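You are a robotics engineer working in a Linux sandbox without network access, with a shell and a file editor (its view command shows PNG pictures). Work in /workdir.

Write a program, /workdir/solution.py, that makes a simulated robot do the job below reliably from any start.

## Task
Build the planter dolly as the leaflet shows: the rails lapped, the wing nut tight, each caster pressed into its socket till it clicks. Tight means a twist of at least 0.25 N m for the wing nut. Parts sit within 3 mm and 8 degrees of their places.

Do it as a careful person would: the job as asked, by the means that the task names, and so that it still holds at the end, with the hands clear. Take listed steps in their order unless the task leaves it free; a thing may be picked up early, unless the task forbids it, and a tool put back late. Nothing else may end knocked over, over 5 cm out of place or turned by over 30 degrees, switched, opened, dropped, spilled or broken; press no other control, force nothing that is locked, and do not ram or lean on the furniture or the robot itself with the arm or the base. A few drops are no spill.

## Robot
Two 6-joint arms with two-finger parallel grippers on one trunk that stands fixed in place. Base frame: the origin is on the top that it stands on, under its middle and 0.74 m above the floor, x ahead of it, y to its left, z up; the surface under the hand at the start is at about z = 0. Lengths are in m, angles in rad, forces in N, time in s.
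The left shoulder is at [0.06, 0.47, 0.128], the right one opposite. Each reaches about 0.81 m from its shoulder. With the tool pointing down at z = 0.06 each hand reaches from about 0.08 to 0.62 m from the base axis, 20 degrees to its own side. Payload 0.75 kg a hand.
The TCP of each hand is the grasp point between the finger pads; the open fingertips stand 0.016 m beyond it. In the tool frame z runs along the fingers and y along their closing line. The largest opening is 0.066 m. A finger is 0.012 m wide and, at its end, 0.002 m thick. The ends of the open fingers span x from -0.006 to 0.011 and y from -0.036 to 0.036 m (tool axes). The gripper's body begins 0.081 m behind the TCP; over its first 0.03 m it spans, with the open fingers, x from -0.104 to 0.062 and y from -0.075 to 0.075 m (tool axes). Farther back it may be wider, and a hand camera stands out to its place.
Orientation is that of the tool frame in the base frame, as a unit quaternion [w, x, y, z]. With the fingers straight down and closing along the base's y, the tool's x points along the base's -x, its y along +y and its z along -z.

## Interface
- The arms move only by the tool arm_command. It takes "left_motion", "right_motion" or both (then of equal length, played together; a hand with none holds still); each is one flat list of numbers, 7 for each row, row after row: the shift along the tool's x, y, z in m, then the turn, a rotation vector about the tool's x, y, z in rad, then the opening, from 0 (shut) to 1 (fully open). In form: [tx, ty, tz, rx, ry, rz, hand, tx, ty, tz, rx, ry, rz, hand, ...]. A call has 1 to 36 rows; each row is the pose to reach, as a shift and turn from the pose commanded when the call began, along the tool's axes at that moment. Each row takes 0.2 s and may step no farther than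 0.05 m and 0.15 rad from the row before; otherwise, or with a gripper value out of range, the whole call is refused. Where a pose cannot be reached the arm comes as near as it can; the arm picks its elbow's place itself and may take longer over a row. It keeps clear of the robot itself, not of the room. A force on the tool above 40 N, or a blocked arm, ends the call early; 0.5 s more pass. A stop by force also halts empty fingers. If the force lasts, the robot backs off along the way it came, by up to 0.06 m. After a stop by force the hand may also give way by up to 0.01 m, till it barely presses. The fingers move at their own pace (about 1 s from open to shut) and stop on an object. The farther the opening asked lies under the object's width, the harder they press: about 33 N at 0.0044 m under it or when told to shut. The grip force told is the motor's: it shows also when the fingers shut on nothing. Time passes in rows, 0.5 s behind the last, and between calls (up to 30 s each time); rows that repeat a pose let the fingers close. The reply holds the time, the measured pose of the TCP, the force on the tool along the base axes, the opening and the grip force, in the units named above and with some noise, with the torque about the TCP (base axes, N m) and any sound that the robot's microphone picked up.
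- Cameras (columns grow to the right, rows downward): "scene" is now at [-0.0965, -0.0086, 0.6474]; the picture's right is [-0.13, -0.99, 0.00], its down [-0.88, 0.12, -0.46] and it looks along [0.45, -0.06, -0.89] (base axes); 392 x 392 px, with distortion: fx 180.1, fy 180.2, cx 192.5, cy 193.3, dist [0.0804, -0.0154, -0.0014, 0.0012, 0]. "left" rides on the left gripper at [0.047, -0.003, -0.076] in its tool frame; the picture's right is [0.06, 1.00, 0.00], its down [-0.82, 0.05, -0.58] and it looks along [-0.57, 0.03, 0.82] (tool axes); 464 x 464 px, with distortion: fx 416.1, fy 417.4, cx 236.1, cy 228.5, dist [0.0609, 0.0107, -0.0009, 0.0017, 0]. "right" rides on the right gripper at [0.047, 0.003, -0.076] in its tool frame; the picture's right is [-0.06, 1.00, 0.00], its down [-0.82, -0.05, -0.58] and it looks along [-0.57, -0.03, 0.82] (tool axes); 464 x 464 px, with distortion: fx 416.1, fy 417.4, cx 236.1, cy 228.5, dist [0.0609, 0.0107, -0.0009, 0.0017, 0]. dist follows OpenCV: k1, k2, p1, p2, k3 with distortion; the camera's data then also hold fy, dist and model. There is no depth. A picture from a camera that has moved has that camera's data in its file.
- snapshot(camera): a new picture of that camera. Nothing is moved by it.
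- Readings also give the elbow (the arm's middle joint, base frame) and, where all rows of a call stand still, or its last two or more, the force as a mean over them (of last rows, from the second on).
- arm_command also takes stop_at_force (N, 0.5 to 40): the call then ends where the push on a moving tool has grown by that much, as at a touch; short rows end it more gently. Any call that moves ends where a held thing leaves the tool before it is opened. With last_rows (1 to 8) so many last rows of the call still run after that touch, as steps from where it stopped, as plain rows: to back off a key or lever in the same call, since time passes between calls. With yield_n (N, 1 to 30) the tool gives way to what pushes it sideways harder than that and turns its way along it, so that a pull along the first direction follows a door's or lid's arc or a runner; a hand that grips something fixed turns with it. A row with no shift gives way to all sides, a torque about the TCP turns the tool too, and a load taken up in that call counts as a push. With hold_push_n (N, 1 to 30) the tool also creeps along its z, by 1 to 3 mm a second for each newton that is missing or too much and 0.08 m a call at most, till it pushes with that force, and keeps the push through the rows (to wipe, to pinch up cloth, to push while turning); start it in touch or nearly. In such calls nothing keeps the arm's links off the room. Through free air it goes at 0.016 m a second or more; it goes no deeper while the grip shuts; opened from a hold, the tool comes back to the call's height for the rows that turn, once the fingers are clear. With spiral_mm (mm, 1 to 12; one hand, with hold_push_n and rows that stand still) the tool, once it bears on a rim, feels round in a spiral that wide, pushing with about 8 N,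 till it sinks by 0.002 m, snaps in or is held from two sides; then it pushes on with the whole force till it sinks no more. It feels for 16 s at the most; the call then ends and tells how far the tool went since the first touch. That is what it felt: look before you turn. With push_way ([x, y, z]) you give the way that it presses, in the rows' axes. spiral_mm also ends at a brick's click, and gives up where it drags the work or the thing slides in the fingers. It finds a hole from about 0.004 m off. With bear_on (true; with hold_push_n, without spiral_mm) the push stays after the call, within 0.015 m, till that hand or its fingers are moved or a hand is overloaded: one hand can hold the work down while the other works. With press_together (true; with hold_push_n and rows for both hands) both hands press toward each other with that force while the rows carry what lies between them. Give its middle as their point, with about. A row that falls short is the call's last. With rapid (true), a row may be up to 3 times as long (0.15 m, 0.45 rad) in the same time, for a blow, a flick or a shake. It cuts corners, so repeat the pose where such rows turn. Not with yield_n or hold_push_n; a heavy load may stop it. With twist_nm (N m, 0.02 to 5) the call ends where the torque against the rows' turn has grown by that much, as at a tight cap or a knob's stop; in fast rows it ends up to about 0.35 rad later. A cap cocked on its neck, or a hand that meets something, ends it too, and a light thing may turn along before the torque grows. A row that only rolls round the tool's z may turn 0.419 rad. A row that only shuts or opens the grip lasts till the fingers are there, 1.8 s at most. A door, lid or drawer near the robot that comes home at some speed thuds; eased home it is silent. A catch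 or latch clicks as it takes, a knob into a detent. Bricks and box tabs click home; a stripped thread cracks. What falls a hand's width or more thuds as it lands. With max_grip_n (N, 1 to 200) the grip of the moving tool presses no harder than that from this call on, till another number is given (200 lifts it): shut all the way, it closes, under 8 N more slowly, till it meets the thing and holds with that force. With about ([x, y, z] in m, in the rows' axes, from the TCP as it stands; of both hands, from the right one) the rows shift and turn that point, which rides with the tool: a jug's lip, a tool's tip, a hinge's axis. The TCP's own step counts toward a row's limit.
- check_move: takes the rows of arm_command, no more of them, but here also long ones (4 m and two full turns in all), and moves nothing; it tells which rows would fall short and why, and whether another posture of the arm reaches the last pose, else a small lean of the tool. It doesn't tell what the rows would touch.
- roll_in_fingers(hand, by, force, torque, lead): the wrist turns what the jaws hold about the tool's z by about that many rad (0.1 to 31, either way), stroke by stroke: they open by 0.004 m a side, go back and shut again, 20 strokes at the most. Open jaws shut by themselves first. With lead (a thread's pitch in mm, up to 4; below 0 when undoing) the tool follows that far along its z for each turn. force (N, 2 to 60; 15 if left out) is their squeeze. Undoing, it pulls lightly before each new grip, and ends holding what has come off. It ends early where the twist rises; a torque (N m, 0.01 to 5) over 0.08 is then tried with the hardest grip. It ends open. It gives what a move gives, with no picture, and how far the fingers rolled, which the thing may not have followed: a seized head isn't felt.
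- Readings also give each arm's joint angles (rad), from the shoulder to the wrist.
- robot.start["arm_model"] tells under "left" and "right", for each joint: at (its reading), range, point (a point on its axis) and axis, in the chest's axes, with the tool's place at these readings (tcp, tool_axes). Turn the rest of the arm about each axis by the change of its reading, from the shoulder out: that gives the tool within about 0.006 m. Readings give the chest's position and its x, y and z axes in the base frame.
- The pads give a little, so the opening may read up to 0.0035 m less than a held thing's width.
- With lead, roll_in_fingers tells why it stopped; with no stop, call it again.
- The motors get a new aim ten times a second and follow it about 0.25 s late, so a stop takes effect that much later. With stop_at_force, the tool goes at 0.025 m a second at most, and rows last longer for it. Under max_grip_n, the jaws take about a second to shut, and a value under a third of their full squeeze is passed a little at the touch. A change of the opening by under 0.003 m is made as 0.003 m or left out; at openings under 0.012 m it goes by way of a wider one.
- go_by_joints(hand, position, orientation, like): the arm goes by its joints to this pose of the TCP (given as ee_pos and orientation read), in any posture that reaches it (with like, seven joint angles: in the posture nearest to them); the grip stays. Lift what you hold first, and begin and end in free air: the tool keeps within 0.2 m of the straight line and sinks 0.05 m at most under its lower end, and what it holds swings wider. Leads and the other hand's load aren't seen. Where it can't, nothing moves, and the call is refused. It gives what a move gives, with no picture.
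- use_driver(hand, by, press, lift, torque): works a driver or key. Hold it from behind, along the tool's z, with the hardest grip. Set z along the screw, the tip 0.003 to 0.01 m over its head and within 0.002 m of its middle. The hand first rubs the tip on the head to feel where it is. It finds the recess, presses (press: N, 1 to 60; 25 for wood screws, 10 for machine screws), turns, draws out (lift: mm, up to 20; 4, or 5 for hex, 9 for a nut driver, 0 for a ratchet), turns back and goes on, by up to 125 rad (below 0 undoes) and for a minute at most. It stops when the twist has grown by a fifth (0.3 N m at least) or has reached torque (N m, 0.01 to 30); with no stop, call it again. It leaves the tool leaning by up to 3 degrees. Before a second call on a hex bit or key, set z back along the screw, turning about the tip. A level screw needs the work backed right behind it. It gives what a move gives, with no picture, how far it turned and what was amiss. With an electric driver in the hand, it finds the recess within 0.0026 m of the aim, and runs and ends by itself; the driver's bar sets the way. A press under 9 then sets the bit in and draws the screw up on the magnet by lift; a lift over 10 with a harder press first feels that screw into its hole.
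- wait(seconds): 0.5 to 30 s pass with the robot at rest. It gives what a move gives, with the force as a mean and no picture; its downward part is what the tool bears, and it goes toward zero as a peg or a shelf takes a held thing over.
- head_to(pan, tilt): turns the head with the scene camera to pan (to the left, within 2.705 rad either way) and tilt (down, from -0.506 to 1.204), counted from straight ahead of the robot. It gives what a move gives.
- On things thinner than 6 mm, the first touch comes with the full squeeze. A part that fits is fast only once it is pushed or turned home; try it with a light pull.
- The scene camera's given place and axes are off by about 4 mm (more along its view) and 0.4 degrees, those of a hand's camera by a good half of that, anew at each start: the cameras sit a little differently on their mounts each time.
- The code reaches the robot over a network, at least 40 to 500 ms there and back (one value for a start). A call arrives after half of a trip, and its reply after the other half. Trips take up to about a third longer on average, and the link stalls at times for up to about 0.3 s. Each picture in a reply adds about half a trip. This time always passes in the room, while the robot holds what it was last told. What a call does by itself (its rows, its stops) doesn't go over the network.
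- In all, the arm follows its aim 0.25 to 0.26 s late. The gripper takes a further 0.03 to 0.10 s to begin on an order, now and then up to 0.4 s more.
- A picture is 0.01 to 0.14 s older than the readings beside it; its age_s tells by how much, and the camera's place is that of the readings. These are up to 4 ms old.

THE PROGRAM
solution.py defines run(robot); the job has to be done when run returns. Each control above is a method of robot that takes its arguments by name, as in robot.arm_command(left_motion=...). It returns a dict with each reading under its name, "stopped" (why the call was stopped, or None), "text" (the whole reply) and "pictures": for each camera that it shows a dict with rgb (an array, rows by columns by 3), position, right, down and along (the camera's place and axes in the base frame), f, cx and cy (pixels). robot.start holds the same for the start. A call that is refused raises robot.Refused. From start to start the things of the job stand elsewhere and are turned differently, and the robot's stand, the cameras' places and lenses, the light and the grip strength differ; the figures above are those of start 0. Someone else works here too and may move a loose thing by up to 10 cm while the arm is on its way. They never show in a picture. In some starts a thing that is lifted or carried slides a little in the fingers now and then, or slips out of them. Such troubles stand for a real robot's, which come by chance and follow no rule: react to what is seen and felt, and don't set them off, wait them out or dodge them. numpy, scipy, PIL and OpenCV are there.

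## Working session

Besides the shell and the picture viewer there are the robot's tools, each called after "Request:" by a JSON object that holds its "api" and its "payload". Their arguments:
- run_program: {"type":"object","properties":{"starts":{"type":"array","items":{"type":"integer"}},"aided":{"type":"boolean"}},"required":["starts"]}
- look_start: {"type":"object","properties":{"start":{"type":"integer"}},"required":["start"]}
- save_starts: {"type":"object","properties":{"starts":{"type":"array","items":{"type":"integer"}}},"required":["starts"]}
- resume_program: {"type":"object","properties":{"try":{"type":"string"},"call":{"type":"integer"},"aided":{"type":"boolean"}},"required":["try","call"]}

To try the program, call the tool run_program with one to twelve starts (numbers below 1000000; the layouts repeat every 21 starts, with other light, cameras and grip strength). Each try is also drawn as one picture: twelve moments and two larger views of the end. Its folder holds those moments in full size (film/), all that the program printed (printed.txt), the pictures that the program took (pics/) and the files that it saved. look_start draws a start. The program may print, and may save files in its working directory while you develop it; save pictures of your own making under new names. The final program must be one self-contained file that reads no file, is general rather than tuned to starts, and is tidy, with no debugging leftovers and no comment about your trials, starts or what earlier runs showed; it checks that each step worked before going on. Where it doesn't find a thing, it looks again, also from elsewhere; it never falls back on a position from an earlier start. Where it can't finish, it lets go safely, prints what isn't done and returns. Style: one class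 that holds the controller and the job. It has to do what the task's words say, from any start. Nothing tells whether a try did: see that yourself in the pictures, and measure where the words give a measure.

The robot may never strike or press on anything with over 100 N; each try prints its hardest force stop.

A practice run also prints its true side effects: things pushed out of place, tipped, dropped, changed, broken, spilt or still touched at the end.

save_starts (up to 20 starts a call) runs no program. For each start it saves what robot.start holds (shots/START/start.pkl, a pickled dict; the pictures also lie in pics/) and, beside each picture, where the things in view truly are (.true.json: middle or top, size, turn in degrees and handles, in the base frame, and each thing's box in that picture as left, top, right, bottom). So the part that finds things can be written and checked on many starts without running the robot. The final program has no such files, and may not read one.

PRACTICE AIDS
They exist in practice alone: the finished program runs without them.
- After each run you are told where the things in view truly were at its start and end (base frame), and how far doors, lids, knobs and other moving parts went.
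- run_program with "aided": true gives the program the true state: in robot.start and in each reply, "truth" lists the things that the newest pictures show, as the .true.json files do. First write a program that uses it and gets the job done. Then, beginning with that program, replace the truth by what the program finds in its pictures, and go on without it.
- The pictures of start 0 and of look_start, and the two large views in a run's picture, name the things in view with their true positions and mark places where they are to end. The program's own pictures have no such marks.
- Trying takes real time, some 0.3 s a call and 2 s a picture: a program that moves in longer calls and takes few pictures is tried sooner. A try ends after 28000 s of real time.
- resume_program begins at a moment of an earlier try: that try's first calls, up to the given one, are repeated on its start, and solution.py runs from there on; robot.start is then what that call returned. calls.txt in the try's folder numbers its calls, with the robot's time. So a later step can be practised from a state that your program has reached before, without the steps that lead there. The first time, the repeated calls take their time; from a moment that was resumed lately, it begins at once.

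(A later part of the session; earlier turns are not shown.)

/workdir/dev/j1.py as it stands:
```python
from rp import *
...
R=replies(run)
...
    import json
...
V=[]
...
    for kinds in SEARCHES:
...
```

```bash
cd /workdir; cat src/60_look.py src/70_plan.py
```

```text
    # ------------------------------------------------------------ looking

    def look(self, hand):
        """A picture from this hand's camera once it has come to rest, with the fingers and both arms masked out."""
        arm = self.arms[hand]
        self.read(self.robot.wait(seconds=0.5))
        view = undistorted(self.robot.snapshot(camera=hand)['pictures'][hand])
        view.hand, view.q, view.mount, view.tool = hand, arm.q, arm.mount, self.tool(hand)
        view.pose = camera_pose(view, arm.correction)
        into = inverse(view.pose)
        fingers = silhouette(view, [finger_solid(side, arm.width) for side in (-1, 1)], into @ view.tool)
        covered = cv2.dilate(fingers, disc(4 if arm.correction.any() else 12))
        for other, state in self.arms.items():
            shoulder, _, elbow, wrist = arm_chain(other, state.q)[1][:4]
            links = [*np.linspace(shoulder, elbow, 8), *np.linspace(elbow, wrist, 8)[:3 if other == hand else 8]]
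            for point in links:
                if apply(into, point)[2] > 0.08:
                    covered |= silhouette(view, [BALL], into @ frame(place=point))
            if other != hand and apply(into, self.tool(other)[:3, 3])[2] > 0.05:
                parts = GRIPPER_BODY + [finger_solid(side, state.width) for side in (-1, 1)]
                covered |= silhouette(view, parts, into @ self.tool(other))
        view.free &= covered == 0
        classify(view, arm.tints)
        return view

    def viewpoints(self, hand, target, distances, leans):
        """Joint angles from which the hand's camera looks at the target, at these slants and from all round."""
        arm = self.arms[hand]
        sight = arm.mount[:3, :3] @ unit(np.array([0, -0.08, 1]))
        found = []
        for distance, lean, yaw in itertools.product(distances, leans, np.arange(24) * 15 * DEG):
            turn = rz(yaw) @ ry(math.atan2(-sight[0], sight[2]) - lean) @ TOOL_DOWN
            q = self.joints(hand, frame(turn, target - turn @ (sight * distance + arm.mount[:3, 3])), 0.08)
            if q is not None:
                found.append(q)
        return found

    def free_poses(self, hand, candidates, margin=20 * MM):
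        """Those of these joint angles at which the gripper has plenty of room."""
        wide, points = widened(self.terrain(), margin), self.moving_points(hand)
        return (q for q in candidates if headroom(wide, apply(self.tool(hand, q), points)) > margin)

    def scan(self, slant=0):
        """Pictures of the whole table, with the wrists turned a different way for each."""
        views = []
        for hand in HANDS:
            self.arms[hand].opening = 1.0
            spots = [(0.5, 0.52), (0.4, 0.66), (0.3, 0.54), (0.19, 0.62), (0.14, 0.3), (0.3, 0.32), (0.48, 0.33),
                     (0.48, 0.09), (0.3, 0.1), (0.15, 0.1), (0.32, -0.06)]
            for k, (x, y) in enumerate(spots):
                wish = np.array([0.4, -0.4, 0])[(k + slant) % 3], np.array([0, 1.5, 2.6, -1.5])[(k + slant) % 4]
                options = self.viewpoints(hand, np.array([x, y * SIDE[hand], 0]), (0.4, 0.35), (0, 12 * DEG, 24 * DEG))
                options.sort(key=lambda q: 2 * abs(q[3] - wish[0]) + abs(q[5] - wish[1] * SIDE[hand]))
                q = next(self.free_poses(hand, options), None)
                if q is not None:
                    self.travel(hand, q)
                    views.append(self.look(hand))
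        return views

    def calibrate(self, views):
        """Finds each arm's joint offsets and camera mount, and puts the views where they truly were."""
        for hand, arm in self.arms.items():
            own = [view for view in views if view.hand == hand]
            arm.mount = true_mount(own[:11]) if own else arm.mount
            for view in own:
                view.mount = arm.mount
        corrections = {hand: arm.correction for hand, arm in self.arms.items()}
        for reach, likeness, scales in ((0.09, 0.6, (30, 20, 12, 8, 5, 3, 2)), (0.006, 0.6, (2, 1.5, 1.5))):
            for view in views:
                view.specks = find_specks(view)
            matches = matching_specks(views, reach, likeness)
            if not matches:
                return False
            corrections, misses = adjusted(views, matches, corrections, np.array(scales) * MM)
            for view in views:
                view.pose = camera_pose(view, corrections[view.hand])
        for hand, arm in self.arms.items():
            arm.correction, arm.base = corrections[hand], base_error(hand, corrections[hand])
        return (misses < 2 * MM).sum() > 300

    def survey(self):
        """Finds every thing on the table; the first time, it also calibrates the arms."""
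        views, loose = [], [item for item in self.things if not item.done]
        for slant in range(3):
            views += self.scan(slant)
            if self.site is None:
                if not self.calibrate(views):
                    continue
                self.area = table_area(views)
                self.walls = walls(self.area[:, 1])
            found = self.find_dolly(views)
            if not found and any(item.done for item in self.things):
                continue
            for kinds in SEARCHES:
                found += discover(kinds, views, found + self.robot_parts, self.area, loose)
            for of_kind in SMALL_PARTS if slant > 0 else ():
                found += discover([of_kind], views, found + self.robot_parts, self.area, askew=True)
            lacking = [k for kinds in SEARCHES for k in kinds if sum(item.kind is k for item in found) < k.count]
            if not lacking or (slant > 0 and all(k in SMALL_PARTS for k in lacking)):
                for rail in (item for item in found if item.kind is BOLT_RAIL):
                    rail.built |= any(old.kind is BOLT_RAIL and old.built and apart(old.pose, rail.pose)[0] < 0.015
                                      for old in self.things)
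                self.things = found
                return
        raise RuntimeError('the rails, the blocks and the leaflet could not all be found')

    def find_dolly(self, views):
        """The lapped rails and the parts that are on them, wherever these views show them."""
        parts = [item for item in self.things if item.built]
        frames = discover([FRAME], views, self.robot_parts, self.area) if len(parts) > 1 else []
        if not frames:
            return []
        before = self.first(BOLT_RAIL).pose
        now = min(spun(frames[0].pose, 4), key=lambda pose: apart(pose, before)[1])
        self.slide(parts, before, now)
        return self.inspected(parts, views)

    def inspected(self, parts, views):
        """Refines the rails' poses by these views, and returns those of the dolly's parts that are in place."""
        in_place = []
        for item in parts:
            others = [other for other in parts if other is not item]
            if not item.done and item.kind is not BOLT_RAIL:
                seen = thing(item.kind, item.pose)
                merit = examined(seen, views, others, [unexplained(view, others).clip(0) for view in views])
                if merit < 0.25 or spacing_of(seen, item) > 8 * MM:
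                    continue
            if item.kind in RAILS:
                found = fit(item.kind.shape, item.pose, facing(views, item)[:4], frame(place=middle_of(item)),
                            CLOSE_SPREAD, others)
                riders = [other for other in others if other.kind in (SOCKET, CASTER)
                          and abs((inverse(item.pose) @ other.pose)[1, 3]) < 0.02]
                self.slide([item, *riders], item.pose, found.pose)
            in_place.append(item)
        return in_place

    def views_of(self, target, distance, lean):
        """Two pictures of a place, from different sides."""
        hand = min(HANDS, key=lambda hand: np.linalg.norm(target - SHOULDER[hand]))
        options, views = self.viewpoints(hand, target, (distance,), (lean,)), []
        for _ in range(2):
            options.sort(key=lambda q: strain(q) + 0.3 * np.abs(q - self.arms[hand].q).max())
            q = next(self.free_poses(hand, options), None)
            if q is not None:
                self.travel(hand, q)
                views.append(self.look(hand))
                options = [other for other in options if apart(forward(hand, other), forward(hand, q))[1] > 70 * DEG]
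        return views

    def visible_share(self, hand, q, points, besides):
        """How many of these points the hand's camera would see at these joint angles, and how nearly from above."""
        arm, tool = self.arms[hand], self.tool(hand, q)
        camera = tool @ arm.mount
        places = apply(inverse(camera), points)
        seen = (np.abs(places[:, :2]) < 0.48 * places[:, 2:]).all(1)
        blockers = [([finger_solid(side, arm.width - 3 * MM) for side in (-1, 1)], tool)]
        blockers += [(item.kind.shape.solids, tool @ arm.grip if item is arm.held else item.pose)
                     for item in self.things if item is not besides]
        for solids, pose in blockers:
            seen &= ~hidden(solids, apply(inverse(pose), camera[:3, 3]), apply(inverse(pose), points))
        return (seen * unit(points - camera[:3, 3])[:, 2] ** 2).mean()

    def located(self, item, view, spread, centre=None, stray=0.02, swing=0.2):
        """A thing's pose as a close view shows it; None if it is not about where it is believed to be."""
        others = [other for other in neighbours(item, self.things, 0.15)
                  if not (item.kind is FRAME and other.kind in RAILS)]
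        axes = frame(place=middle_of(item) if centre is None else centre)
        moves = likely_moves(edge_samples(item.kind.shape, item.pose, view, others), view, axes[:3, 3], stray, swing)
        fits = [fit(item.kind.shape, item.pose, [view], axes, spread, others, 15)]
        fits += [fit(item.kind.shape, move @ item.pose, [view], move @ axes, spread, others, 7) for move in moves]
        found = max(fits, key=lambda found: found.score + found.weakest)
        share = colour_match(thing(item.kind, found.pose), [view], [unexplained(view, others).clip(0)])[0]
        self.note('sighted', item, view, found, share)
        return found.pose if found.score > 0.26 and found.weakest > 0.15 and share > 0.45 else None

    def confirm(self, item, view, centre=None, swing=0.2):
        """Checks that a thing is still in its place, and returns its pose as seen; the dolly moves as one."""
        if item.kind is SOCKET and abs(item.pose[2, 2]) > 0.9:
            pose = self.located(item, view, (*CLOSE_SPREAD[:5], 1e-4), centre, swing=0)
        else:
            pose = self.located(item, view, CLOSE_SPREAD, centre, swing=swing)
        if pose is None:
            item.done &= item.kind is not SOCKET
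            raise RuntimeError(f'the {item.kind.name} is not where it was')
        pivot = frame(place=middle_of(item) if centre is None else centre)
        moving = [other for other in self.things if other.built] if item.built else [item]
        self.slide(moving, pivot, pose @ inverse(item.pose) @ pivot)
        return pose

    @staticmethod
    def slide(things, before, now):
        """Moves things over the table as a frame on them has moved."""
        turn = rz(heading(now @ inverse(before)))
        motion = frame(turn, now[:3, 3] * [1, 1, 0]) @ frame(place=-before[:3, 3] * [1, 1, 0])
        for item in things:
            item.pose = motion @ item.pose

    def check_grip(self, hand, view):
        """Measures how the held part sits in the fingers, allowing for a slide or a swing between them.

        One picture tells distances poorly, so a small shift along the line of sight is mostly disregarded.
        """
        arm, model = self.arms[hand], self.arms[hand].held.kind.shape
        axes = view.tool @ frame(place=arm.grasp.spot)
        local, found = inverse(axes) @ view.tool @ arm.grip, None
        for k, slip in enumerate(map(from_twist, SLIPS)):
            trial = fit(model, axes @ slip @ local, [view], axes @ slip, GRIP_SPREAD, (), 15)
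            if found is None or trial.score > found.score + 0.02:
                found = trial
            if found.score > 0.42 and k >= 13:
                break
        if arm.held.kind in RAILS and found.weakest < 0.15:
            slides = [fit(model, found.pose @ frame(place=(x, 0, 0)), [view], axes, GRIP_SPREAD, (), 15)
                      for x in np.arange(-0.11, 0.11, 0.006)]
            slid = max(slides, key=lambda trial: trial.weakest)
            found = slid if slid.score > found.score + 0.05 else found
        self.note('held', arm.held, view, found, to_twist(inverse(axes) @ found.pose @ inverse(view.tool @ arm.grip) @ axes))
        if found.score > 0.25:
            before, now = (apply(pose, model.middle) for pose in (axes @ local, found.pose))
            sight = unit(now - view.pose[:3, 3])
            doubtful = np.clip(0.75 * sight @ (now - before), -1.8 * MM, 1.8 * MM)
            arm.grip = inverse(view.tool) @ shifted(found.pose, -doubtful * sight)
        arm.held.pose = view.tool @ arm.grip

    def note(self, *a):
        pass

    # ------------------------------------------------------------ planning

    def rooms(self, without=(), added=()):
        """Height maps widened by ever smaller margins, each with what it costs to need no more than that."""
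        heights = np.maximum(self.terrain(without), height_map(added))
        return [(widened(heights, margin * MM), cost) for margin, cost in ((12, 0), (7, 0.6), (3.5, 2.5))]

    def stance(self, hand, pose, grasp, rooms, backing):
        """Cost and joint angles for taking up this tool pose with open jaws, coming from backing; None if it cannot."""
        if pose[2, 2] > -0.55:
            return None
        q, before = (self.joints(hand, shifted(pose, share * backing), 0.02) for share in (0, 1))
        if q is None or before is None or np.abs(q - before).max() > 1:
            return None
        points = apply(pose, gripper_points(min(grasp.width + 2 * JAW_GAP, 66 * MM)))
        for heights, cost in rooms:
            if all(headroom(heights, points + share * backing) > 1.4 * MM for share in (0, 0.3, 0.6, 1)):
                return cost + max(strain(q), strain(before)) + 4 * (1 + pose[2, 2]), q
        return None

    def stances(self, poses, grasps, rooms, picking, hands=HANDS):
        """The ways to hold a part in one of these poses, cheapest first."""
        found = []
        for grasp, pose in itertools.product(grasps, poses):
            tool = pose @ grasp.pose if picking else shifted(pose @ grasp.pose, UP * grasp.early)
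            for hand in hands if tool[2, 2] < -0.55 and abs(tool[2, 1]) < 0.45 else ():
                way = self.stance(hand, tool, grasp, rooms, -tool[:3, 2] * BACK_OFF if picking else UP * CLIMB)
                if way:
                    found.append(Record(hand=hand, grasp=grasp, pose=pose, q=way[1],
                                        cost=way[0] + grasp.cost / 2 + self.mishaps[hand, id(grasp)]))
        return sorted(found, key=lambda way: way.cost)

    @staticmethod
    def paired(picks, places):
        """The cheapest pick and place that use the same hand and grasp; None if there are none."""
        pairs = [(pick, place) for pick in picks for place in places
                 if pick.hand == place.hand and pick.grasp is place.grasp]
        return min(pairs, key=lambda p: p[0].cost + p[1].cost + 0.15 * np.abs(p[0].q - p[1].q).max(), default=None)

    def free_spots(self, item, towards, teams):
        """Places where a part may be put down for a while, best first; a hand of each team is to reach them."""
        taken = self.terrain([item]) > 0
        if self.site is not None:
            taken |= height_map(self.rails()) > 0
        spots = np.mgrid[0.1:0.52:0.03, self.area[0, 1] + 0.1:self.area[1, 1] - 0.1:0.03].reshape(2, -1).T
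        spare = free_room(taken)[cell_of(spots)] - min(item.kind.shape.radius, 0.05)
        cost = (np.linalg.norm(spots - middle_of(item)[:2], axis=1) + np.linalg.norm(spots - towards[:2], axis=1)
                + 12 * np.maximum(0.06 - spare, 0))
        for team in filter(None, teams):
            reach = np.min([np.linalg.norm(spots - SHOULDER[hand][:2], axis=1) for hand in team], axis=0)
            cost += np.interp(reach, (0, 0.3, 0.5, 0.6, 0.7), (0.6, 0, 0, 0.2, 1.5))
        return [spots[k] for k in np.argsort(cost) if spare[k] > 0.02], widened(np.uint8(taken), 0.018)

    def layovers(self, item, towards, *teams):
        """Groups of resting poses for a part, one group for each free spot."""
        spots, taken = self.free_spots(item, towards, teams)
        for spot in spots:
            poses = [turn @ pose for pose in LAYOVERS[item.kind.name] for turn in spun(frame(place=(*spot, 0)), 12)]
            yield [pose for pose in poses if not taken[cell_of(apply(pose, item.kind.shape.skin))].any()]

    def first_legs(self, picks, pose, rooms):
        """The cheapest of these picks with the place that puts the part down in this pose; None if there is none."""
        return self.paired(picks, [way for pick in picks
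                                   for way in self.stances([pose], [pick.grasp], rooms, False, [pick.hand])])

    def onward(self, item, pose, places, rooms):
        """The cheapest of these places with the pick that takes the part from this pose; None if there is none."""
        poses = spun(pose, 12 if abs(pose[2, 2]) > 0.9 else 4) if item.kind is SOCKET else [pose]
        return self.paired([way for place in places
                            for way in self.stances(poses, [place.grasp], rooms, True, [place.hand])], places)

    def via_layover(self, item, picks, places, layovers, rooms, limit):
        """The pick and place that begin the cheapest way by a layover to one of the places, if it costs under limit."""
        best, finds = None, 0
        for poses in layovers if places else ():
            if limit < picks[0].cost + places[0].cost + LAYOVER_COST + 3 or finds > 5:
                break
            for pose in poses:
                there = self.first_legs(picks, pose, rooms)
                onward = there and self.onward(item, pose, places, rooms)
                if onward and sum(way.cost for way in there + onward) + LAYOVER_COST < limit:
                    best, limit = there, sum(way.cost for way in there + onward) + LAYOVER_COST
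            finds += limit < math.inf
        return best

    def plan(self, item, goals, grasps, aside):
        """A pick and a place that bring a part to one of the goals, else to where it can better be taken from.

        Returns the pick, the place, and whether that place is a goal; None if there is no way.
        """
        rooms, usual = self.rooms([item]), GRASPS[item.kind.name]
        picks = self.stances(same_looking(item), usual if grasps is None else usual + grasps, rooms, True)
        places = self.stances(goals, grasps or usual, rooms, False)
        if item.kind in (SOCKET, CASTER):
            places = [way for way in places if (way.pose @ way.grasp.pose @ self.arms[way.hand].mount)[2, 2] < -0.6]
        if not picks or not (places or aside):
            return None
        direct = None if aside else self.paired(picks, places)
        limit = direct[0].cost + direct[1].cost if direct else math.inf
        picks, places = one_of_each(picks), one_of_each(places)
        teams = ({way.hand for way in ways} for ways in (picks, places))
        layovers = list(itertools.islice(self.layovers(item, goals[0][:3, 3], *teams), 60))
        for _ in range(3):
            legs = self.via_layover(item, picks, places, layovers, rooms, limit)
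            if aside and not legs:
                legs = next(filter(None, (self.first_legs(picks, pose, rooms) for pose in sum(layovers, []))), None)
            if legs or direct:
                return (*legs, False) if legs else (*direct, True)
            stepping = [pose for pose in sum(layovers[::6], []) if self.onward(item, pose, places, rooms)]
            places = one_of_each(self.stances(stepping, usual, rooms, False))
        return None

    def sweeps(self, item):
        """The ways for the fingertips to push a part along the table: (cost, hand, first pose, last pose)."""
        around, room = self.rooms(), free_room(self.terrain([item]))
        beside = self.rooms([item] + [other for other in self.things if other.kind in SMALL_PARTS and not other.built])
        points, middle = apply(item.pose, item.kind.shape.skin), middle_of(item)
        for way in spun(frame(place=(*middle[:2], max(points[:, 2].min(), 0) + 5 * MM))):
            ahead, local = way[:3, 0], apply(inverse(way), points)
            touch = local[np.abs(local[:, 1]) < 9 * MM, 0].min(initial=0)
            gaps = np.array([room[cell_of(points + ahead * SWEEP * share)] for share in (0.3, 0.6, 1)])
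            merit = 100 * min(gaps[-1].min(), 0.03) - 60 * (gaps == 0).mean()
            merit -= 10 * max(np.linalg.norm(middle + ahead * SWEEP - self.site[:3, 3]), 0.25)
            for hand, grasp in itertools.product(HANDS, SWEEPS):
                start, end = (shifted(way @ grasp.pose, ahead * (touch + by)) for by in (-25 * MM, SWEEP))
                ways = (self.stance(hand, start, grasp, around, UP * HOVER),
                        self.stance(hand, end, grasp, beside, (start - end)[:3, 3]))
                if all(ways):
                    yield (ways[0][0] + ways[1][0]) / 2 + grasp.cost - merit, hand, start, end

    def sites(self):
        """Poses for the bolt rail at which the whole dolly has room and is in reach, best first."""
        rail = self.first(BOLT_RAIL)
        grid = np.mgrid[0.14:0.44:0.01, -0.36:0.37:0.01, 0:math.pi:5 * DEG].reshape(3, -1).T
        grid = np.r_[[[*rail.pose[:2, 3], heading(rail.pose)]], grid]
        along = np.linspace(-0.135, 0.135, 13)[:, None]
        way = np.c_[np.cos(grid[:, 2]), np.sin(grid[:, 2])][:, None]
        bolt, cross = (grid[:, None, :2] + along * axis for axis in (way, way[..., ::-1] * [-1, 1]))

        def gap(things, points):
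            return free_room(height_map(things))[cell_of(points)].min(1) - 26 * MM

        both = np.concatenate([bolt, cross], axis=1)
        fixed = gap([item for item in self.things if item.kind.name not in GRASPS] + self.robot_parts, both)
        reach = np.min([np.linalg.norm(both[:, [0, 6, 12, 13, 25]] - SHOULDER[hand][:2], axis=2) for hand in HANDS], 0)
        cost = 40 * np.maximum(0.035 - fixed, 0) + 25 * np.maximum(reach - 0.52, 0).sum(1) + 0.8
        cost += 2.0 * (gap([self.first(CROSS_RAIL)], bolt) < SITE_MARGIN)
        for item in self.things:
            if item.kind.name in GRASPS:
                spans = [np.maximum(np.linalg.norm(grid[:, :2] - SHOULDER[hand][:2], axis=1),
                                    np.linalg.norm((middle_of(item) - SHOULDER[hand])[:2]) - 0.05) for hand in HANDS]
                cost += np.interp(np.minimum(*spans), [0.56, 0.64], [0, 0.7])
            if item.kind in SMALL_PARTS:
                cost += np.interp(gap([item], both), [SITE_MARGIN, SITE_MARGIN + MM, 0.08], [0.7, 0.25, 0])
        from_mast = np.linalg.norm(both, axis=2).min(1)
        cost += 40 * np.maximum(0.17 - from_mast, 0)
        cost[0] -= 0.8
        usable = (fixed > 0.012) & (from_mast > 0.125)
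        usable &= (reach.max(1) < 0.575) & (reach[:, 1] < 0.56) & (reach.min(1) > 0.2)
        usable &= (both[..., 1] > self.area[0, 1] + 0.04).all(1) & (both[..., 1] < self.area[1, 1] - 0.04).all(1)
        return [frame(rz(grid[k, 2]), (*grid[k, :2], 0)) for k in np.argsort(cost) if usable[k]][:400]

    def first(self, of_kind):
        return next((item for item in self.things if item.kind is of_kind), None)
```

```bash
cd /workdir; cat src/80_hands.py src/85_nut.py
```

```text
    # ------------------------------------------------------------ picking and placing

    def reachable(self, hand, pose):
        q = self.joints(hand, pose, -0.03)
        if q is None:
            raise RuntimeError(f'the {hand} arm does not reach that far')
        return q

    def pick(self, item, way):
        """Takes a part the planned way, having seen that it is still there."""
        hand, grasp, arm = way.hand, way.grasp, self.arms[way.hand]
        label = inverse(item.pose) @ way.pose

        def aim(back):
            return item.pose @ label @ grasp.pose @ frame(place=(0, 0, -back))

        self.mishaps[hand, id(grasp)] += 1
        arm.opening = opening_for(grasp.width + 2 * JAW_GAP)
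        self.travel(hand, self.reachable(hand, aim(BACK_OFF)))
        self.confirm(item, self.look(hand))
        self.glide(hand, aim(16 * MM))
        self.settle(hand, grasp.spot, apply(aim(16 * MM), grasp.spot), 2 * MM, 2)
        self.glide(hand, aim(3 * MM))
        item.pose = item.pose @ label
        self.shut_on(hand, item, grasp, 0.9 * MM)
        self.mishaps[hand, id(grasp)] -= 1

    def shut_on(self, hand, item, grasp, tolerance):
        """Centres the open jaws on a part and shuts them."""
        arm = self.arms[hand]
        if self.settle(hand, grasp.spot, apply(item.pose @ grasp.pose, grasp.spot), tolerance) > 5 * MM:
            raise RuntimeError(f'the fingers do not get round the {item.kind.name}')
        self.set_jaws(hand, 0)
        self.note('shut', hand, to_twist(inverse(item.pose @ grasp.pose) @ self.tool(hand)), arm.width * 1000)
        if abs(arm.width - grasp.width) > GRIP_TOLERANCE:
            raise RuntimeError(f'the fingers missed the {item.kind.name}')
        arm.held, arm.grasp, arm.grip = item, grasp, inverse(self.tool(hand)) @ item.pose
        arm.grip[1, 3] -= apply(arm.grip @ grasp.pose, grasp.spot)[1]

    def hover(self, hand, goal, lift):
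        """The tool pose that holds the part this high over its goal."""
        return shifted(goal @ inverse(self.arms[hand].grip), UP * lift)

    def let_go(self, hand, height=HOVER):
        """Opens the jaws and draws the hand straight up."""
        arm = self.arms[hand]
        arm.held = None
        self.set_jaws(hand, arm.width + 2 * JAW_GAP)
        self.lift(hand, height)

    def lift(self, hand, height):
        points = self.moving_points(hand)
        path = self.raised(hand, self.arms[hand].q, apply(self.tool(hand), points)[:, 2].min() + height, points)
        if path and len(path) > 1:
            self.follow(hand, path[1:])

    def put_down(self, hand, goal):
        """Sets the held part down on a level top."""
        arm, item = self.arms[hand], self.arms[hand].held
        self.travel(hand, self.reachable(hand, self.hover(hand, goal, HOVER)))
        self.check_grip(hand, self.look(hand))
        self.glide(hand, self.hover(hand, goal, 10 * MM))
        self.glide(hand, self.hover(hand, goal, 3 * MM))
        self.settle(hand, arm.grip[:3, 3], goal[:3, 3], 1.0 * MM, 2)
        self.note('down', hand, to_twist(inverse(goal) @ self.tool(hand) @ arm.grip))
        item.pose = shifted(goal, (self.tool(hand) @ arm.grip - goal)[:3, 3] * [1, 1, 0])
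        self.let_go(hand)

    def fetch(self, items, goals, grasps=None):
        """Gets one of these parts into a hand so that it can go to one of the goals; returns that hand and goal."""
        for _ in range(5):
            item, (pick, place, direct) = self.first_plan(items, goals, grasps)
            self.pick(item, pick)
            if direct:
                return place.hand, place.pose
            self.put_down(place.hand, place.pose)
            items = [item]
        raise RuntimeError(f'no good hold on the {item.kind.name} was found')

    def first_plan(self, items, goals, grasps=None, aside=False):
        """The first of these parts that can be moved, with its plan. If none can, one is swept to another spot."""
        for item in items:
            legs = self.plan(item, goals, grasps, aside)
            if legs:
                return item, legs
        self.dislodge(items[0])
        raise RuntimeError(f'there was no way to move the {items[0].kind.name} from where it lay')

    def dislodge(self, item):
        """Pushes a part a little way out from where the fingers cannot get round it."""
        for _, hand, start, end in sorted(self.sweeps(item), key=lambda sweep: sweep[0])[:1]:
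            self.arms[hand].opening = opening_for(8 * MM)
            self.travel(hand, self.reachable(hand, shifted(start, UP * HOVER)))
            self.glide(hand, shifted(start, UP * 6 * MM))
            self.settle(hand, np.zeros(3), start[:3, 3], 1.5 * MM, 2)
            self.glide(hand, end, stride=5 * MM)
            self.lift(hand, HOVER)

    # ------------------------------------------------------------ fitting parts together

    def line_up(self, hand, base, seat, way_in):
        """Looks at the held part and at its seat on the base, from a pose that shows both; returns the seat's pose."""
        goal = base.pose @ seat
        over = self.hover(hand, goal, way_in.travel + HOVER)
        mouth = frame(place=apply(goal, way_in.tip) + UP * way_in.travel)
        ring = np.array([apply(turn, (radius * MM, 0, 2 * MM)) for turn in spun(mouth, 12) for radius in (10, 20)])
        ahead, left = unit(np.cross(over[:3, 1], UP)), over[:3, 1]
        options = [self.joints(hand, shifted(over, x * ahead + y * left + z * UP)) for x in np.arange(-3, 4) * 0.02
                   for y in (0, *both_ways(0.04, 0.06, 0.08)) for z in (0, 0.03)]
        options = list(self.free_poses(hand, [q for q in options if q is not None], 8 * MM))
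        self.travel(hand, min(options or [self.reachable(hand, over)], key=lambda q: 2.5 * apart(
            self.tool(hand, q), over)[0] - self.visible_share(hand, q, ring, base)))
        view = self.look(hand)
        self.check_grip(hand, view)
        if apart(self.hover(hand, goal, way_in.travel + HOVER), over)[0] > 25 * MM:
            raise RuntimeError(f'the {self.arms[hand].held.kind.name} has shifted in the fingers')
        seen = self.confirm(base, view, mouth[:3, 3])
        return shifted(base.pose @ seat, UP * (apply(seen @ inverse(base.pose), mouth[:3, 3]) - mouth[:3, 3]))

    def descend(self, hand, point, start, distance):
        """Lowers a point of the tool from over start, till that far below it or till a light touch stops it.

        Round about start it hardly sinks while it is off the line. Returns how far below start it has got.
        """
        offset, lead = apply(self.tool(hand), point) - start, 0
        while -offset[2] < distance - 0.5 * MM and lead < 14 * MM and not self.reply['stopped']:
            depth = -offset[2]
            astray = abs(depth) < 3 * MM and distance > 0 and np.linalg.norm(offset[:2]) > 0.8 * MM
            step = 0.7 * MM if astray else min(3 * MM, distance + MM - depth)
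            if depth < 4 * MM:
                offset = self.nudge(hand, point, start - UP * (depth + step), stride=2 * MM, slack=CREEP)
                offset[2] -= depth + step
            else:
                self.glide(hand, shifted(self.tool(hand), -UP * step), stride=2 * MM)
                offset = apply(self.tool(hand), point) - start
            short = depth + step + offset[2]
            lead = max(lead + short, 0) if short > 0.3 * step else 0
            self.note('feed', offset * 1000, np.array(self.reply[f'{hand}_contact_force']), lead * 1000)
            if short > 0.5 * step and lead > 2.5 * MM and self.reply[f'{hand}_contact_force'][2] > TOUCH_FORCE:
                break
        self.ease(hand, min(lead, 7 * MM) + MM)
        return -offset[2]

    def feed(self, hand, goal, way_in):
        """Lowers the held part into its seat as far as it slides with a light touch; returns how far it is in."""
        tip = apply(self.arms[hand].grip, way_in.tip)
        mouth = apply(goal, way_in.tip) + UP * way_in.travel
        for gap in (25 * MM, 10 * MM):
            self.glide(hand, self.hover(hand, goal, way_in.travel + gap))
        self.nudge(hand, tip, mouth + UP * 7 * MM)
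        self.settle(hand, tip, mouth + UP * 4 * MM, 0.7 * MM, 4)
        return self.descend(hand, tip, mouth, way_in.travel)

    def wiggle(self, hand, wanted):
        """Turns the held part to and fro under a light push till it sinks as far as wanted; returns how far it sank."""
        height = self.tool(hand)[2, 3]
        for turn in (2.5, -5, 5, -2.5):
            self.bear(hand, 6, turn * DEG, 0.5 * DEG)
            self.note('wiggle', self.tool(hand)[:3, 3] * 1000, height * 1000, np.array(self.reply[f'{hand}_contact_force']))
            if height - self.tool(hand)[2, 3] > wanted:
                break
        self.relax(hand)
        return height - self.tool(hand)[2, 3]

    def insert(self, hand, base, goal):
        """Enters the held part into its seat, looking anew and trying round about if it lands on the rim."""
        item, seat = self.arms[hand].held, inverse(base.pose) @ goal
        way_in = ENTRIES[item.kind.name]
        for x, y, turn in RETRIES:
            goal = self.line_up(hand, base, seat, way_in) @ frame(rz(turn * DEG))
            depth = self.feed(hand, shifted(goal, rz(heading(self.tool(hand))) @ [x * MM, y * MM, 0]), way_in)
            if item.kind is CROSS_RAIL and way_in.safe / 2 < depth <= way_in.safe:
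                depth += self.wiggle(hand, way_in.safe + 0.5 * MM - depth)
            self.note('insert', item.kind.name, x, y, depth * 1000, (goal - base.pose @ seat)[2, 3] * 1000)
            if depth > way_in.safe:
                item.built, item.pose = True, base.pose @ seat
                return depth
            if depth < -6 * MM:
                break
        raise RuntimeError(f'the {item.kind.name} does not go in')

    def press(self, item):
        """Presses a part with the fingertips, harder and harder; True once it is down or, if a caster, has clicked."""
        ways = self.stances([shifted(item.pose, UP * 16 * MM)], PRESSES[item.kind.name], self.rooms([item]), False)
        if not ways:
            raise RuntimeError(f'there is no room to press the {item.kind.name}')
        hand, grasp, arm = ways[0].hand, ways[0].grasp, self.arms[ways[0].hand]
        self.mishaps[hand, id(grasp)] += 1
        aim = item.pose @ grasp.pose
        arm.opening = opening_for(40 * MM)
        self.travel(hand, self.reachable(hand, shifted(aim, UP * HOVER)))
        top = apply(aim, grasp.spot)
        shown = self.lapped() if item.kind is CROSS_RAIL else item
        seen = self.located(shown, self.look(hand), SEATED_SPREAD, top, swing=0.5 if item.kind is CASTER else 0.1)
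        if seen is None:
            raise RuntimeError(f'the {item.kind.name} is not in its seat')
        aside = (apply(seen @ inverse(shown.pose), top) - top) * [1, 1, 0]
        top, arm.opening = top + aside, opening_for(grasp.width)
        self.glide(hand, shifted(aim, aside + UP * 22 * MM))
        self.settle(hand, grasp.spot, top + UP * 17 * MM, 1.2 * MM, 3)
        self.descend(hand, grasp.spot, top, 0)
        for force in range(10, 32, 3) if item.kind is CASTER else range(7, 20, 3):
            self.bear(hand, force)
            height = (apply(self.tool(hand), grasp.spot) - top)[2]
            home = item.clicked if item.kind is CASTER else abs(height) < SEAT_TOLERANCE
            self.note('press', force, (apply(self.tool(hand), grasp.spot) - top) * 1000, np.array(self.reply[f'{hand}_contact_force']), item.clicked, bool(self.reply['stopped']))
            if home or self.reply['stopped'] or height < -2 * SEAT_TOLERANCE:
                break
        self.lift(hand, HOVER)
        home = item.clicked if item.kind is CASTER else home
        self.mishaps[hand, id(grasp)] -= home
        return home

    # ------------------------------------------------------------ the wing nut

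    def regrip_nut(self, hand, nut, home):
        """Opens the jaws, turns the wrist back, sees where nut and dolly are now, and takes the nut again."""
        arm = self.arms[hand]
        nut.pose = frame(rz(heading(self.tool(hand) @ arm.grip)), nut.pose[:3, 3])
        arm.held = None
        self.relax(hand)
        self.set_jaws(hand, NUT_SWING)
        sunk = (nut.pose @ arm.grasp.pose - self.tool(hand))[2, 3]
        if sunk > 2 * MM:
            self.glide(hand, shifted(self.tool(hand), UP * sunk))
        starts = [(self.joints(hand, nut.pose @ grasp.pose, -0.03), grasp) for grasp in NUT_TURNING]
        starts = [(q, grasp) for q, grasp in starts if q is not None]
        if not starts:
            raise RuntimeError(f'the {hand} arm does not reach the wing nut')
        q, grasp = min(starts, key=lambda start: start[0][5])
        self.follow(hand, [q])
        view = self.look(hand)
        self.confirm(self.lapped(), view, nut.pose[:3, 3], 0.5)
        seen = self.located(nut, view, (0.0003, 0.0003, 0.002, 0.001, 0.001, 0.2), stray=0, swing=0.6)
        if seen is not None:
            nut.pose = frame(rz(heading(seen)), (*nut.pose[:2, 3], max((seen[2, 3] + nut.pose[2, 3]) / 2, RAIL_TOP)))
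        homeward = np.clip((home - nut.pose[:3, 3]) * [0.2, 0.2, 0], -0.7 * MM, 0.7 * MM)
        self.shut_on(hand, thing(NUT, shifted(nut.pose, homeward)), grasp, 1.3 * MM)

    def stroke(self, hand, nut, readings):
        """Turns the nut as far as the wrist goes, in short steps near the rail; True once the twist shows it tight.

        The hand bears down meanwhile, so that the dolly does not turn along. The readings so far tell the
        wrist's own friction.
        """
        arm, twists, wary = self.arms[hand], [0.0], 0
        lowest = RAIL_TOP + FINGERTIP + 1.5 * MM
        while arm.q[5] < STROKE_END + (0.2 if wary else -0.05) and self.tool(hand)[2, 3] > lowest:
            begun = arm.q[5]
            if wary:
                self.bear(hand, 13, 0.05)
            elif nut.pose[2, 3] < RAIL_TOP + 2.2 * MM:
                self.bear(hand, 7, 0.15, 0.08)
            else:
                self.bear(hand, 7, STROKE_END - begun, twist_nm=0.12)
            nut.pose[2, 3] = max(nut.pose[2, 3] - NUT_PITCH * (arm.q[5] - begun) / (2 * math.pi), RAIL_TOP)
            readings.append(self.reply[f'{hand}_moment'][2])
            twists.append(readings[-1] - np.clip(np.median(readings), 0.05, 0.25))
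            self.note('stroke', arm.q[5], self.tool(hand)[:3, 3] * 1000, nut.pose[2, 3] * 1000, twists[-1], arm.width * 1000)
            wary = 2 if self.reply['stopped'] or twists[-1] > 0.13 else max(wary - 1, 0)
            if min(twists[-2:]) > NUT_TWIST or min(twists[-5:]) > 0.75 * NUT_TWIST:
                return True
        return False

    def tighten(self, nut):
        """Runs the nut down the bolt by half turns, and tightens it."""
        hand = next((hand for hand, arm in self.arms.items() if arm.held), None)
        if hand is None:
            ways = self.stances([nut.pose], NUT_TURNING, self.rooms([nut]), True)
            if not ways:
                raise RuntimeError('there is no room to turn the wing nut')
            hand = ways[0].hand
            self.pick(nut, ways[0])
        home, readings = nut.pose[:3, 3].copy(), [0.08] * 9
        for _ in range(30):
            if self.stroke(hand, nut, readings):
                break
            self.regrip_nut(hand, nut, home)
        else:
            raise RuntimeError('the wing nut does not get tight')
        nut.pose = frame(rz(heading(self.tool(hand) @ self.arms[hand].grip)), nut.pose[:3, 3])
        self.relax(hand)
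        self.let_go(hand)
        if nut.pose[2, 3] > RAIL_TOP + 2.5 * MM:
            raise RuntimeError('the wing nut is stuck above the rail')
```

```bash
cd /workdir; cat src/90_job.py; cat tmp/devwrap.py; cat dev/rp.py; cat dev/j1.py; ls dev
```

```text
    # ------------------------------------------------------------ the job

    def rails(self):
        """Both rails, where they are or are to be on the dolly."""
        bolt, cross = (self.first(of_kind) for of_kind in RAILS)
        bolt = bolt if bolt.built else thing(BOLT_RAIL, self.site)
        return [bolt, cross if cross.built else thing(CROSS_RAIL, bolt.pose @ LAPPED)]

    def lapped(self):
        """Both rails as one thing."""
        return Record(kind=FRAME, pose=self.first(BOLT_RAIL).pose, built=True, done=True)

    def seats(self, of_kind):
        """The free places for parts of a kind, each with the part that it lies on."""
        rails = self.rails()
        if of_kind is CROSS_RAIL:
            return [(rails[0], pose) for pose in spun(rails[1].pose, 2)]
        if of_kind is NUT:
            return [(rails[0], pose) for pose in spun(shifted(rails[0].pose, UP * RAIL_TOP), 12)]
        places = [(rail, rail.pose @ frame(place=(x, 0, RAIL_TOP - SOCKET_NECK)))
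                  for rail in rails for x in (-HOLE_SPAN, HOLE_SPAN)]
        if of_kind is CASTER:
            sockets = self.parts(SOCKET, True) or [thing(SOCKET, pose) for _, pose in places]
            places = [(socket, shifted(socket.pose, UP * SOCKET_HEIGHT)) for socket in sockets]
        return [(base, turned) for base, pose in places for turned in spun(pose)
                if all(apart(item.pose, pose)[0] > 0.05 for item in self.parts(of_kind, True))]

    def parts(self, of_kind, built):
        """The parts of a kind that are on the dolly, or are not; the nearest to it first."""
        parts = [item for item in self.things if item.kind is of_kind and item.built == built]
        return sorted(parts, key=lambda item: np.linalg.norm(middle_of(item) - self.site[:3, 3]))

    def choose_site(self):
        rooms = self.rooms([item for item in self.things if item.kind.name in GRASPS])
        for self.site in self.sites():
            wanted = [(spun(rail.pose, 2), GRASPS[rail.kind.name]) for rail in self.rails()]
            wanted += [([pose], NUT_TURNING) for _, pose in self.seats(NUT)[:6]]
            wanted += [([shifted(pose, UP * 16 * MM)], PRESSES[CASTER.name]) for _, pose in self.seats(CASTER)[::12]]
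            if all(self.stances(poses, grasps, rooms, False) for poses, grasps in wanted):
                return
        raise RuntimeError('there is no room for the dolly')

    def clear_site(self, rail):
        """Moves aside the loose parts that lie where this rail is to go, or that the dolly would shut in."""
        kept = widened(height_map([rail]), SITE_MARGIN - 4 * MM)
        dolly = self.rails() + [thing(CASTER, pose) for _, pose in self.seats(CASTER)[::6]]
        for item in self.things:
            if item.kind.name not in GRASPS or item.built or item.kind is rail.kind:
                continue
            in_the_way = kept[cell_of(apply(item.pose, item.kind.shape.skin))].any()
            if not in_the_way and item.kind not in RAILS:
                poses, grasps = same_looking(item), GRASPS[item.kind.name]
                before, after = (self.stances(poses, grasps, self.rooms([item], added), True)
                                 for added in ([], dolly if item.kind is CASTER else dolly[:2]))
                in_the_way = before and (not after or after[0].cost > before[0].cost + 3)
            if in_the_way:
                goals = [pose for _, pose in self.seats(item.kind)]
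                _, (pick, place, _) = self.first_plan([item], goals, aside=True)
                self.pick(item, pick)
                self.put_down(place.hand, place.pose)

    def turn_over(self, rail):
        """Lays a rail that has fallen over down the right way up; on its way it is stood on its end."""
        layovers = itertools.islice(self.layovers(rail, self.site[:3, 3], HANDS), 0, 120, 6)
        goals = [pose for poses in layovers for pose in poses if pose[2, 2] > 0.9]
        if not goals:
            raise RuntimeError(f'there is no room to turn the {rail.kind.name} over')
        self.put_down(*self.fetch([rail], goals, RAIL_TURNING))

    def lay_bolt_rail(self):
        rail = self.first(BOLT_RAIL)
        self.choose_site()
        self.clear_site(self.rails()[0])
        if apart(rail.pose, self.site)[0] > 2 * MM or abs(wrap(heading(rail.pose) - heading(self.site), math.pi)) > DEG:
            self.put_down(*self.fetch([rail], spun(self.site, 2)))
        rail.built = True

    def stand_up_nut(self, nut):
        """Sets the nut upright on a rail, where the fingers can take it from above."""
        spots = [rail.pose @ frame(place=(x, 0, RAIL_TOP)) for rail in self.rails() for x in (-0.07, 0.07)]
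        rooms = self.rooms([nut])
        goals = [pose for spot in spots for pose in spun(spot, 12) if self.stances([pose], NUT_TURNING, rooms, True)]
        if not goals:
            raise RuntimeError('there is no room to stand the wing nut up')
        self.put_down(*self.fetch([nut], goals))

    def mount(self, of_kind):
        """Takes a loose part of this kind and enters it into a free seat."""
        items = self.parts(of_kind, False)
        if not items:
            raise RuntimeError(f'a {of_kind.name} is missing')
        if of_kind is CROSS_RAIL:
            self.clear_site(self.rails()[1])
        if of_kind is NUT and items[0].pose[2, 2] < 0.9:
            self.stand_up_nut(items[0])
        seats = [(base, inverse(base.pose) @ pose, pose) for base, pose in self.seats(of_kind)]
        hand, goal = self.fetch(items, [pose for *_, pose in seats], NUT_TURNING if of_kind is NUT else None)
        base, seat, _ = next(entry for entry in seats if entry[2] is goal)
        item = self.in_work = self.arms[hand].held
        depth = self.insert(hand, base, base.pose @ seat)
        if of_kind is NUT:
            item.pose[2, 3] = BOLT_TOP - depth
        else:
            item.done = of_kind is SOCKET and depth > SOCKET_NECK - SEAT_TOLERANCE
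            self.let_go(hand)

    def fasten(self, item):
        """Makes a part that sits on the dolly fast, and checks that it is home."""
        self.in_work = item
        if item.kind is NUT:
            self.tighten(item)
            item.done = True
            if not self.find_dolly(self.views_of(item.pose[:3, 3], 0.33, 0)):
                raise RuntimeError('the dolly is not where it was')
        elif not (item.kind is CASTER and item.clicked) and not self.press(item):
            item.built = item.kind is CASTER
            raise RuntimeError(f'the {item.kind.name} is not home in its seat')
        item.done = True

    def advance(self):
        """Does the next step of the leaflet; False if there is none left."""
        for rail in map(self.first, RAILS):
            if rail.pose[2, 2] < 0.75:
                self.turn_over(rail)
        if not self.first(BOLT_RAIL).built:
            self.lay_bolt_rail()
            return True
        for of_kind in STEPS:
            for item in self.parts(of_kind, True):
                if not item.done:
                    self.fasten(item)
                    return True
            if len(self.parts(of_kind, True)) < of_kind.count:
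                self.mount(of_kind)
                return True
        return False

    def free_hands(self):
        """Puts down what a hand still holds, and lifts the hands clear."""
        for hand, arm in self.arms.items():
            if arm.held and not arm.held.built:
                rooms = self.rooms()
                layovers = itertools.islice(self.layovers(arm.held, self.site[:3, 3], [hand]), 80)
                ways = (way for poses in layovers for way in self.stances(poses, [arm.grasp], rooms, False, [hand]))
                with suppress(RuntimeError, StopIteration):
                    self.put_down(hand, next(ways).pose)
            if self.tool(hand)[2, 3] < 0.15:
                self.let_go(hand, 0.1)

    def build(self):
        """The whole job. After a setback the table is surveyed anew, and the work goes on from what is there."""
        troubles, setbacks = (RuntimeError, ValueError, self.robot.Refused), Counter()
        while max(setbacks.values(), default=0) < SETBACKS:
            try:
                self.survey()
                while self.advance():
                    pass
                break
            except troubles as trouble:
                print(f'Setback: {trouble}')
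                setbacks[sum(item.done for item in self.things)] += 1
                with suppress(*troubles):
                    self.free_hands()
        for hand in HANDS:
            with suppress(*troubles):
                self.park(hand)
        counts = {k.name: k.count - sum(item.kind is k and item.done for item in self.things) for k in STEPS}
        undone = ', '.join(f'{count} x {name}' for name, count in counts.items() if count)
        print(f'Not fitted: {undone}' if undone else 'The dolly is built.')


def run(robot):
    DollyBuilder(robot).build()
import sys; sys.path.insert(0,'/workdir/dev')
from devrun import *
def run(robot):
    Dev.quiet+=('wiggle',);full(robot)
"""offline replay of a run's pictures"""
import sys,re,json,glob;sys.path.insert(0,'/workdir/dev')
from devrun import *
from sheet import sheet
def replies(run):
    R={};n=None
    for line in open(f'/workdir/runs/{run}/replies.txt'):
        m=re.match(r'#(\d+) ',line)
        if m: n=int(m[1]);R[n]={'stopped':None};continue
        k,_,v=line.partition(': ')
        try: R[n][k]=json.loads(v)
        except Exception: R[n][k]=v.strip()
    return R
def picture(f):
    d=json.load(open(f));d['rgb']=cv2.imread(f[:-5]+'.png')[:,:,::-1].copy();return d
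def views(b,run,lo,hi):
    R=replies(run);out=[]
    fs=sorted([f for f in glob.glob(f'/workdir/runs/{run}/pics/*.json') if '/000_' not in f],key=lambda f:int(f.split('/')[-1].split('_')[0]))
    ns=[int(l.split()[0]) for l in open(f'/workdir/runs/{run}/calls.txt') if 'snapshot' in l][-len(fs):]
    for n,f in zip(ns,fs):
        hand=f.split('/')[-1][:-5].split('_')[1]
        if lo<=n<=hi and hand in HANDS and n>0:
            r=R[max(k for k in R if k<n)];b.robot=Record(n=n,wait=lambda seconds:r,snapshot=lambda camera:dict(pictures={hand:picture(f)}));v=b.look(hand);v.n=n;out.append(v)
    return out
def state(ck):
    b=Dev.__new__(Dev);vars(b).update(undump('/workdir/runs/'+ck));b.robot=Record(n=0);b.note=lambda *a:None;[vars(a).setdefault('tints',[]) for a in b.arms.values()];vars(b).setdefault('walls',walls(b.area[:,1]));return b
def fresh(run):
    """calibrate anew from the run's first scan"""
    R=replies(run);st=dict(pictures={h:picture(f'/workdir/runs/{run}/pics/000_{h}.json') for h in HANDS})
    s=int(run.split('start')[1]);old=undump(sorted(glob.glob(f'/workdir/runs/{run}/ck*.pkl'),key=lambda f:int(f.split('ck')[-1][:-4]))[0])
    b=Dev.__new__(Dev);vars(b).update(old);b.note=lambda *a:None;b.clicked=False
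    for h,a in b.arms.items(): a.mount=getattr(a,'given_mount',a.mount);a.correction=np.zeros(18);a.base=np.eye(4);a.tints=[]
    V=views(b,run,1,50)[:22];ok=b.calibrate(V);return b,V,old
from rp import *
import resource
print('base',rss())
run=sys.argv[1]
st=pickle.load(open('/workdir/shots/%s/start.pkl'%run.split('start')[1],'rb')) if 0 else None
R=replies(run)
def startof(run):
    import json
    s=dict(R[min(R)]);s['pictures']={h:picture(f'/workdir/runs/{run}/pics/000_{h}.json') for h in HANDS};return s
d=pickle.load(open('/workdir/shots/%s/start.pkl'%run.split('start')[1],'rb'))
b=Dev(Record(start=d,n=0));b.note=lambda *a:None
V=[]
for slant,(lo,hi) in enumerate(((1,71),(72,140))):
    V+=views(b,run,lo,hi);print(len(V),rss())
    t=time.time();print(b.calibrate(V),time.time()-t,rss())
    b.area=table_area(V);found=[]
    for kinds in SEARCHES:
        found+=discover(kinds,V,found+b.robot_parts,b.area,[]);print(len(found),time.time()-t,rss())
    print([(i.kind.name[:3],(middle_of(i)*1000).round().astype(int).tolist()) for i in found])
__pycache__
an1.py
an10.py
an2.py
an3.py
an4.py
an5.py
an6.py
an7.py
an8.py
an9.py
b1.py
b10.py
b11.py
b12.py
b13.py
b2.py
b3.py
b4.py
b5.py
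b6.py
b7.py
b8.py
b9.py
build.py
c1.py
c2.py
c3.py
c4.py
c5.py
c6.py
c7.py
c8.py
cad.py
d1.py
d2.py
d3.py
d4.py
d5.py
d6.py
d7.py
d8.py
d9.py
devrun.py
e1.py
e10.py
e11.py
e12.py
e13.py
e2.py
e3.py
e4.py
e5.py
e6.py
e7.py
e8.py
e9.py
ed.py
f1.py
f2.py
f3.py
f4.py
g1.py
g10.py
g11.py
g12.py
g2.py
g3.py
g4.py
g5.py
g6.py
g7.py
g8.py
g9.py
h1.py
h2.py
h3.py
h4.py
h5.py
h6.py
hook.py
i1.py
i2.py
i3.py
i4.py
j1.py
j2.py
j3.py
j4.py
kin.py
m.py
mot.py
pfit.py
plot.py
rp.py
rs.py
sb.py
sheet.py
truth.py
vis.py
```

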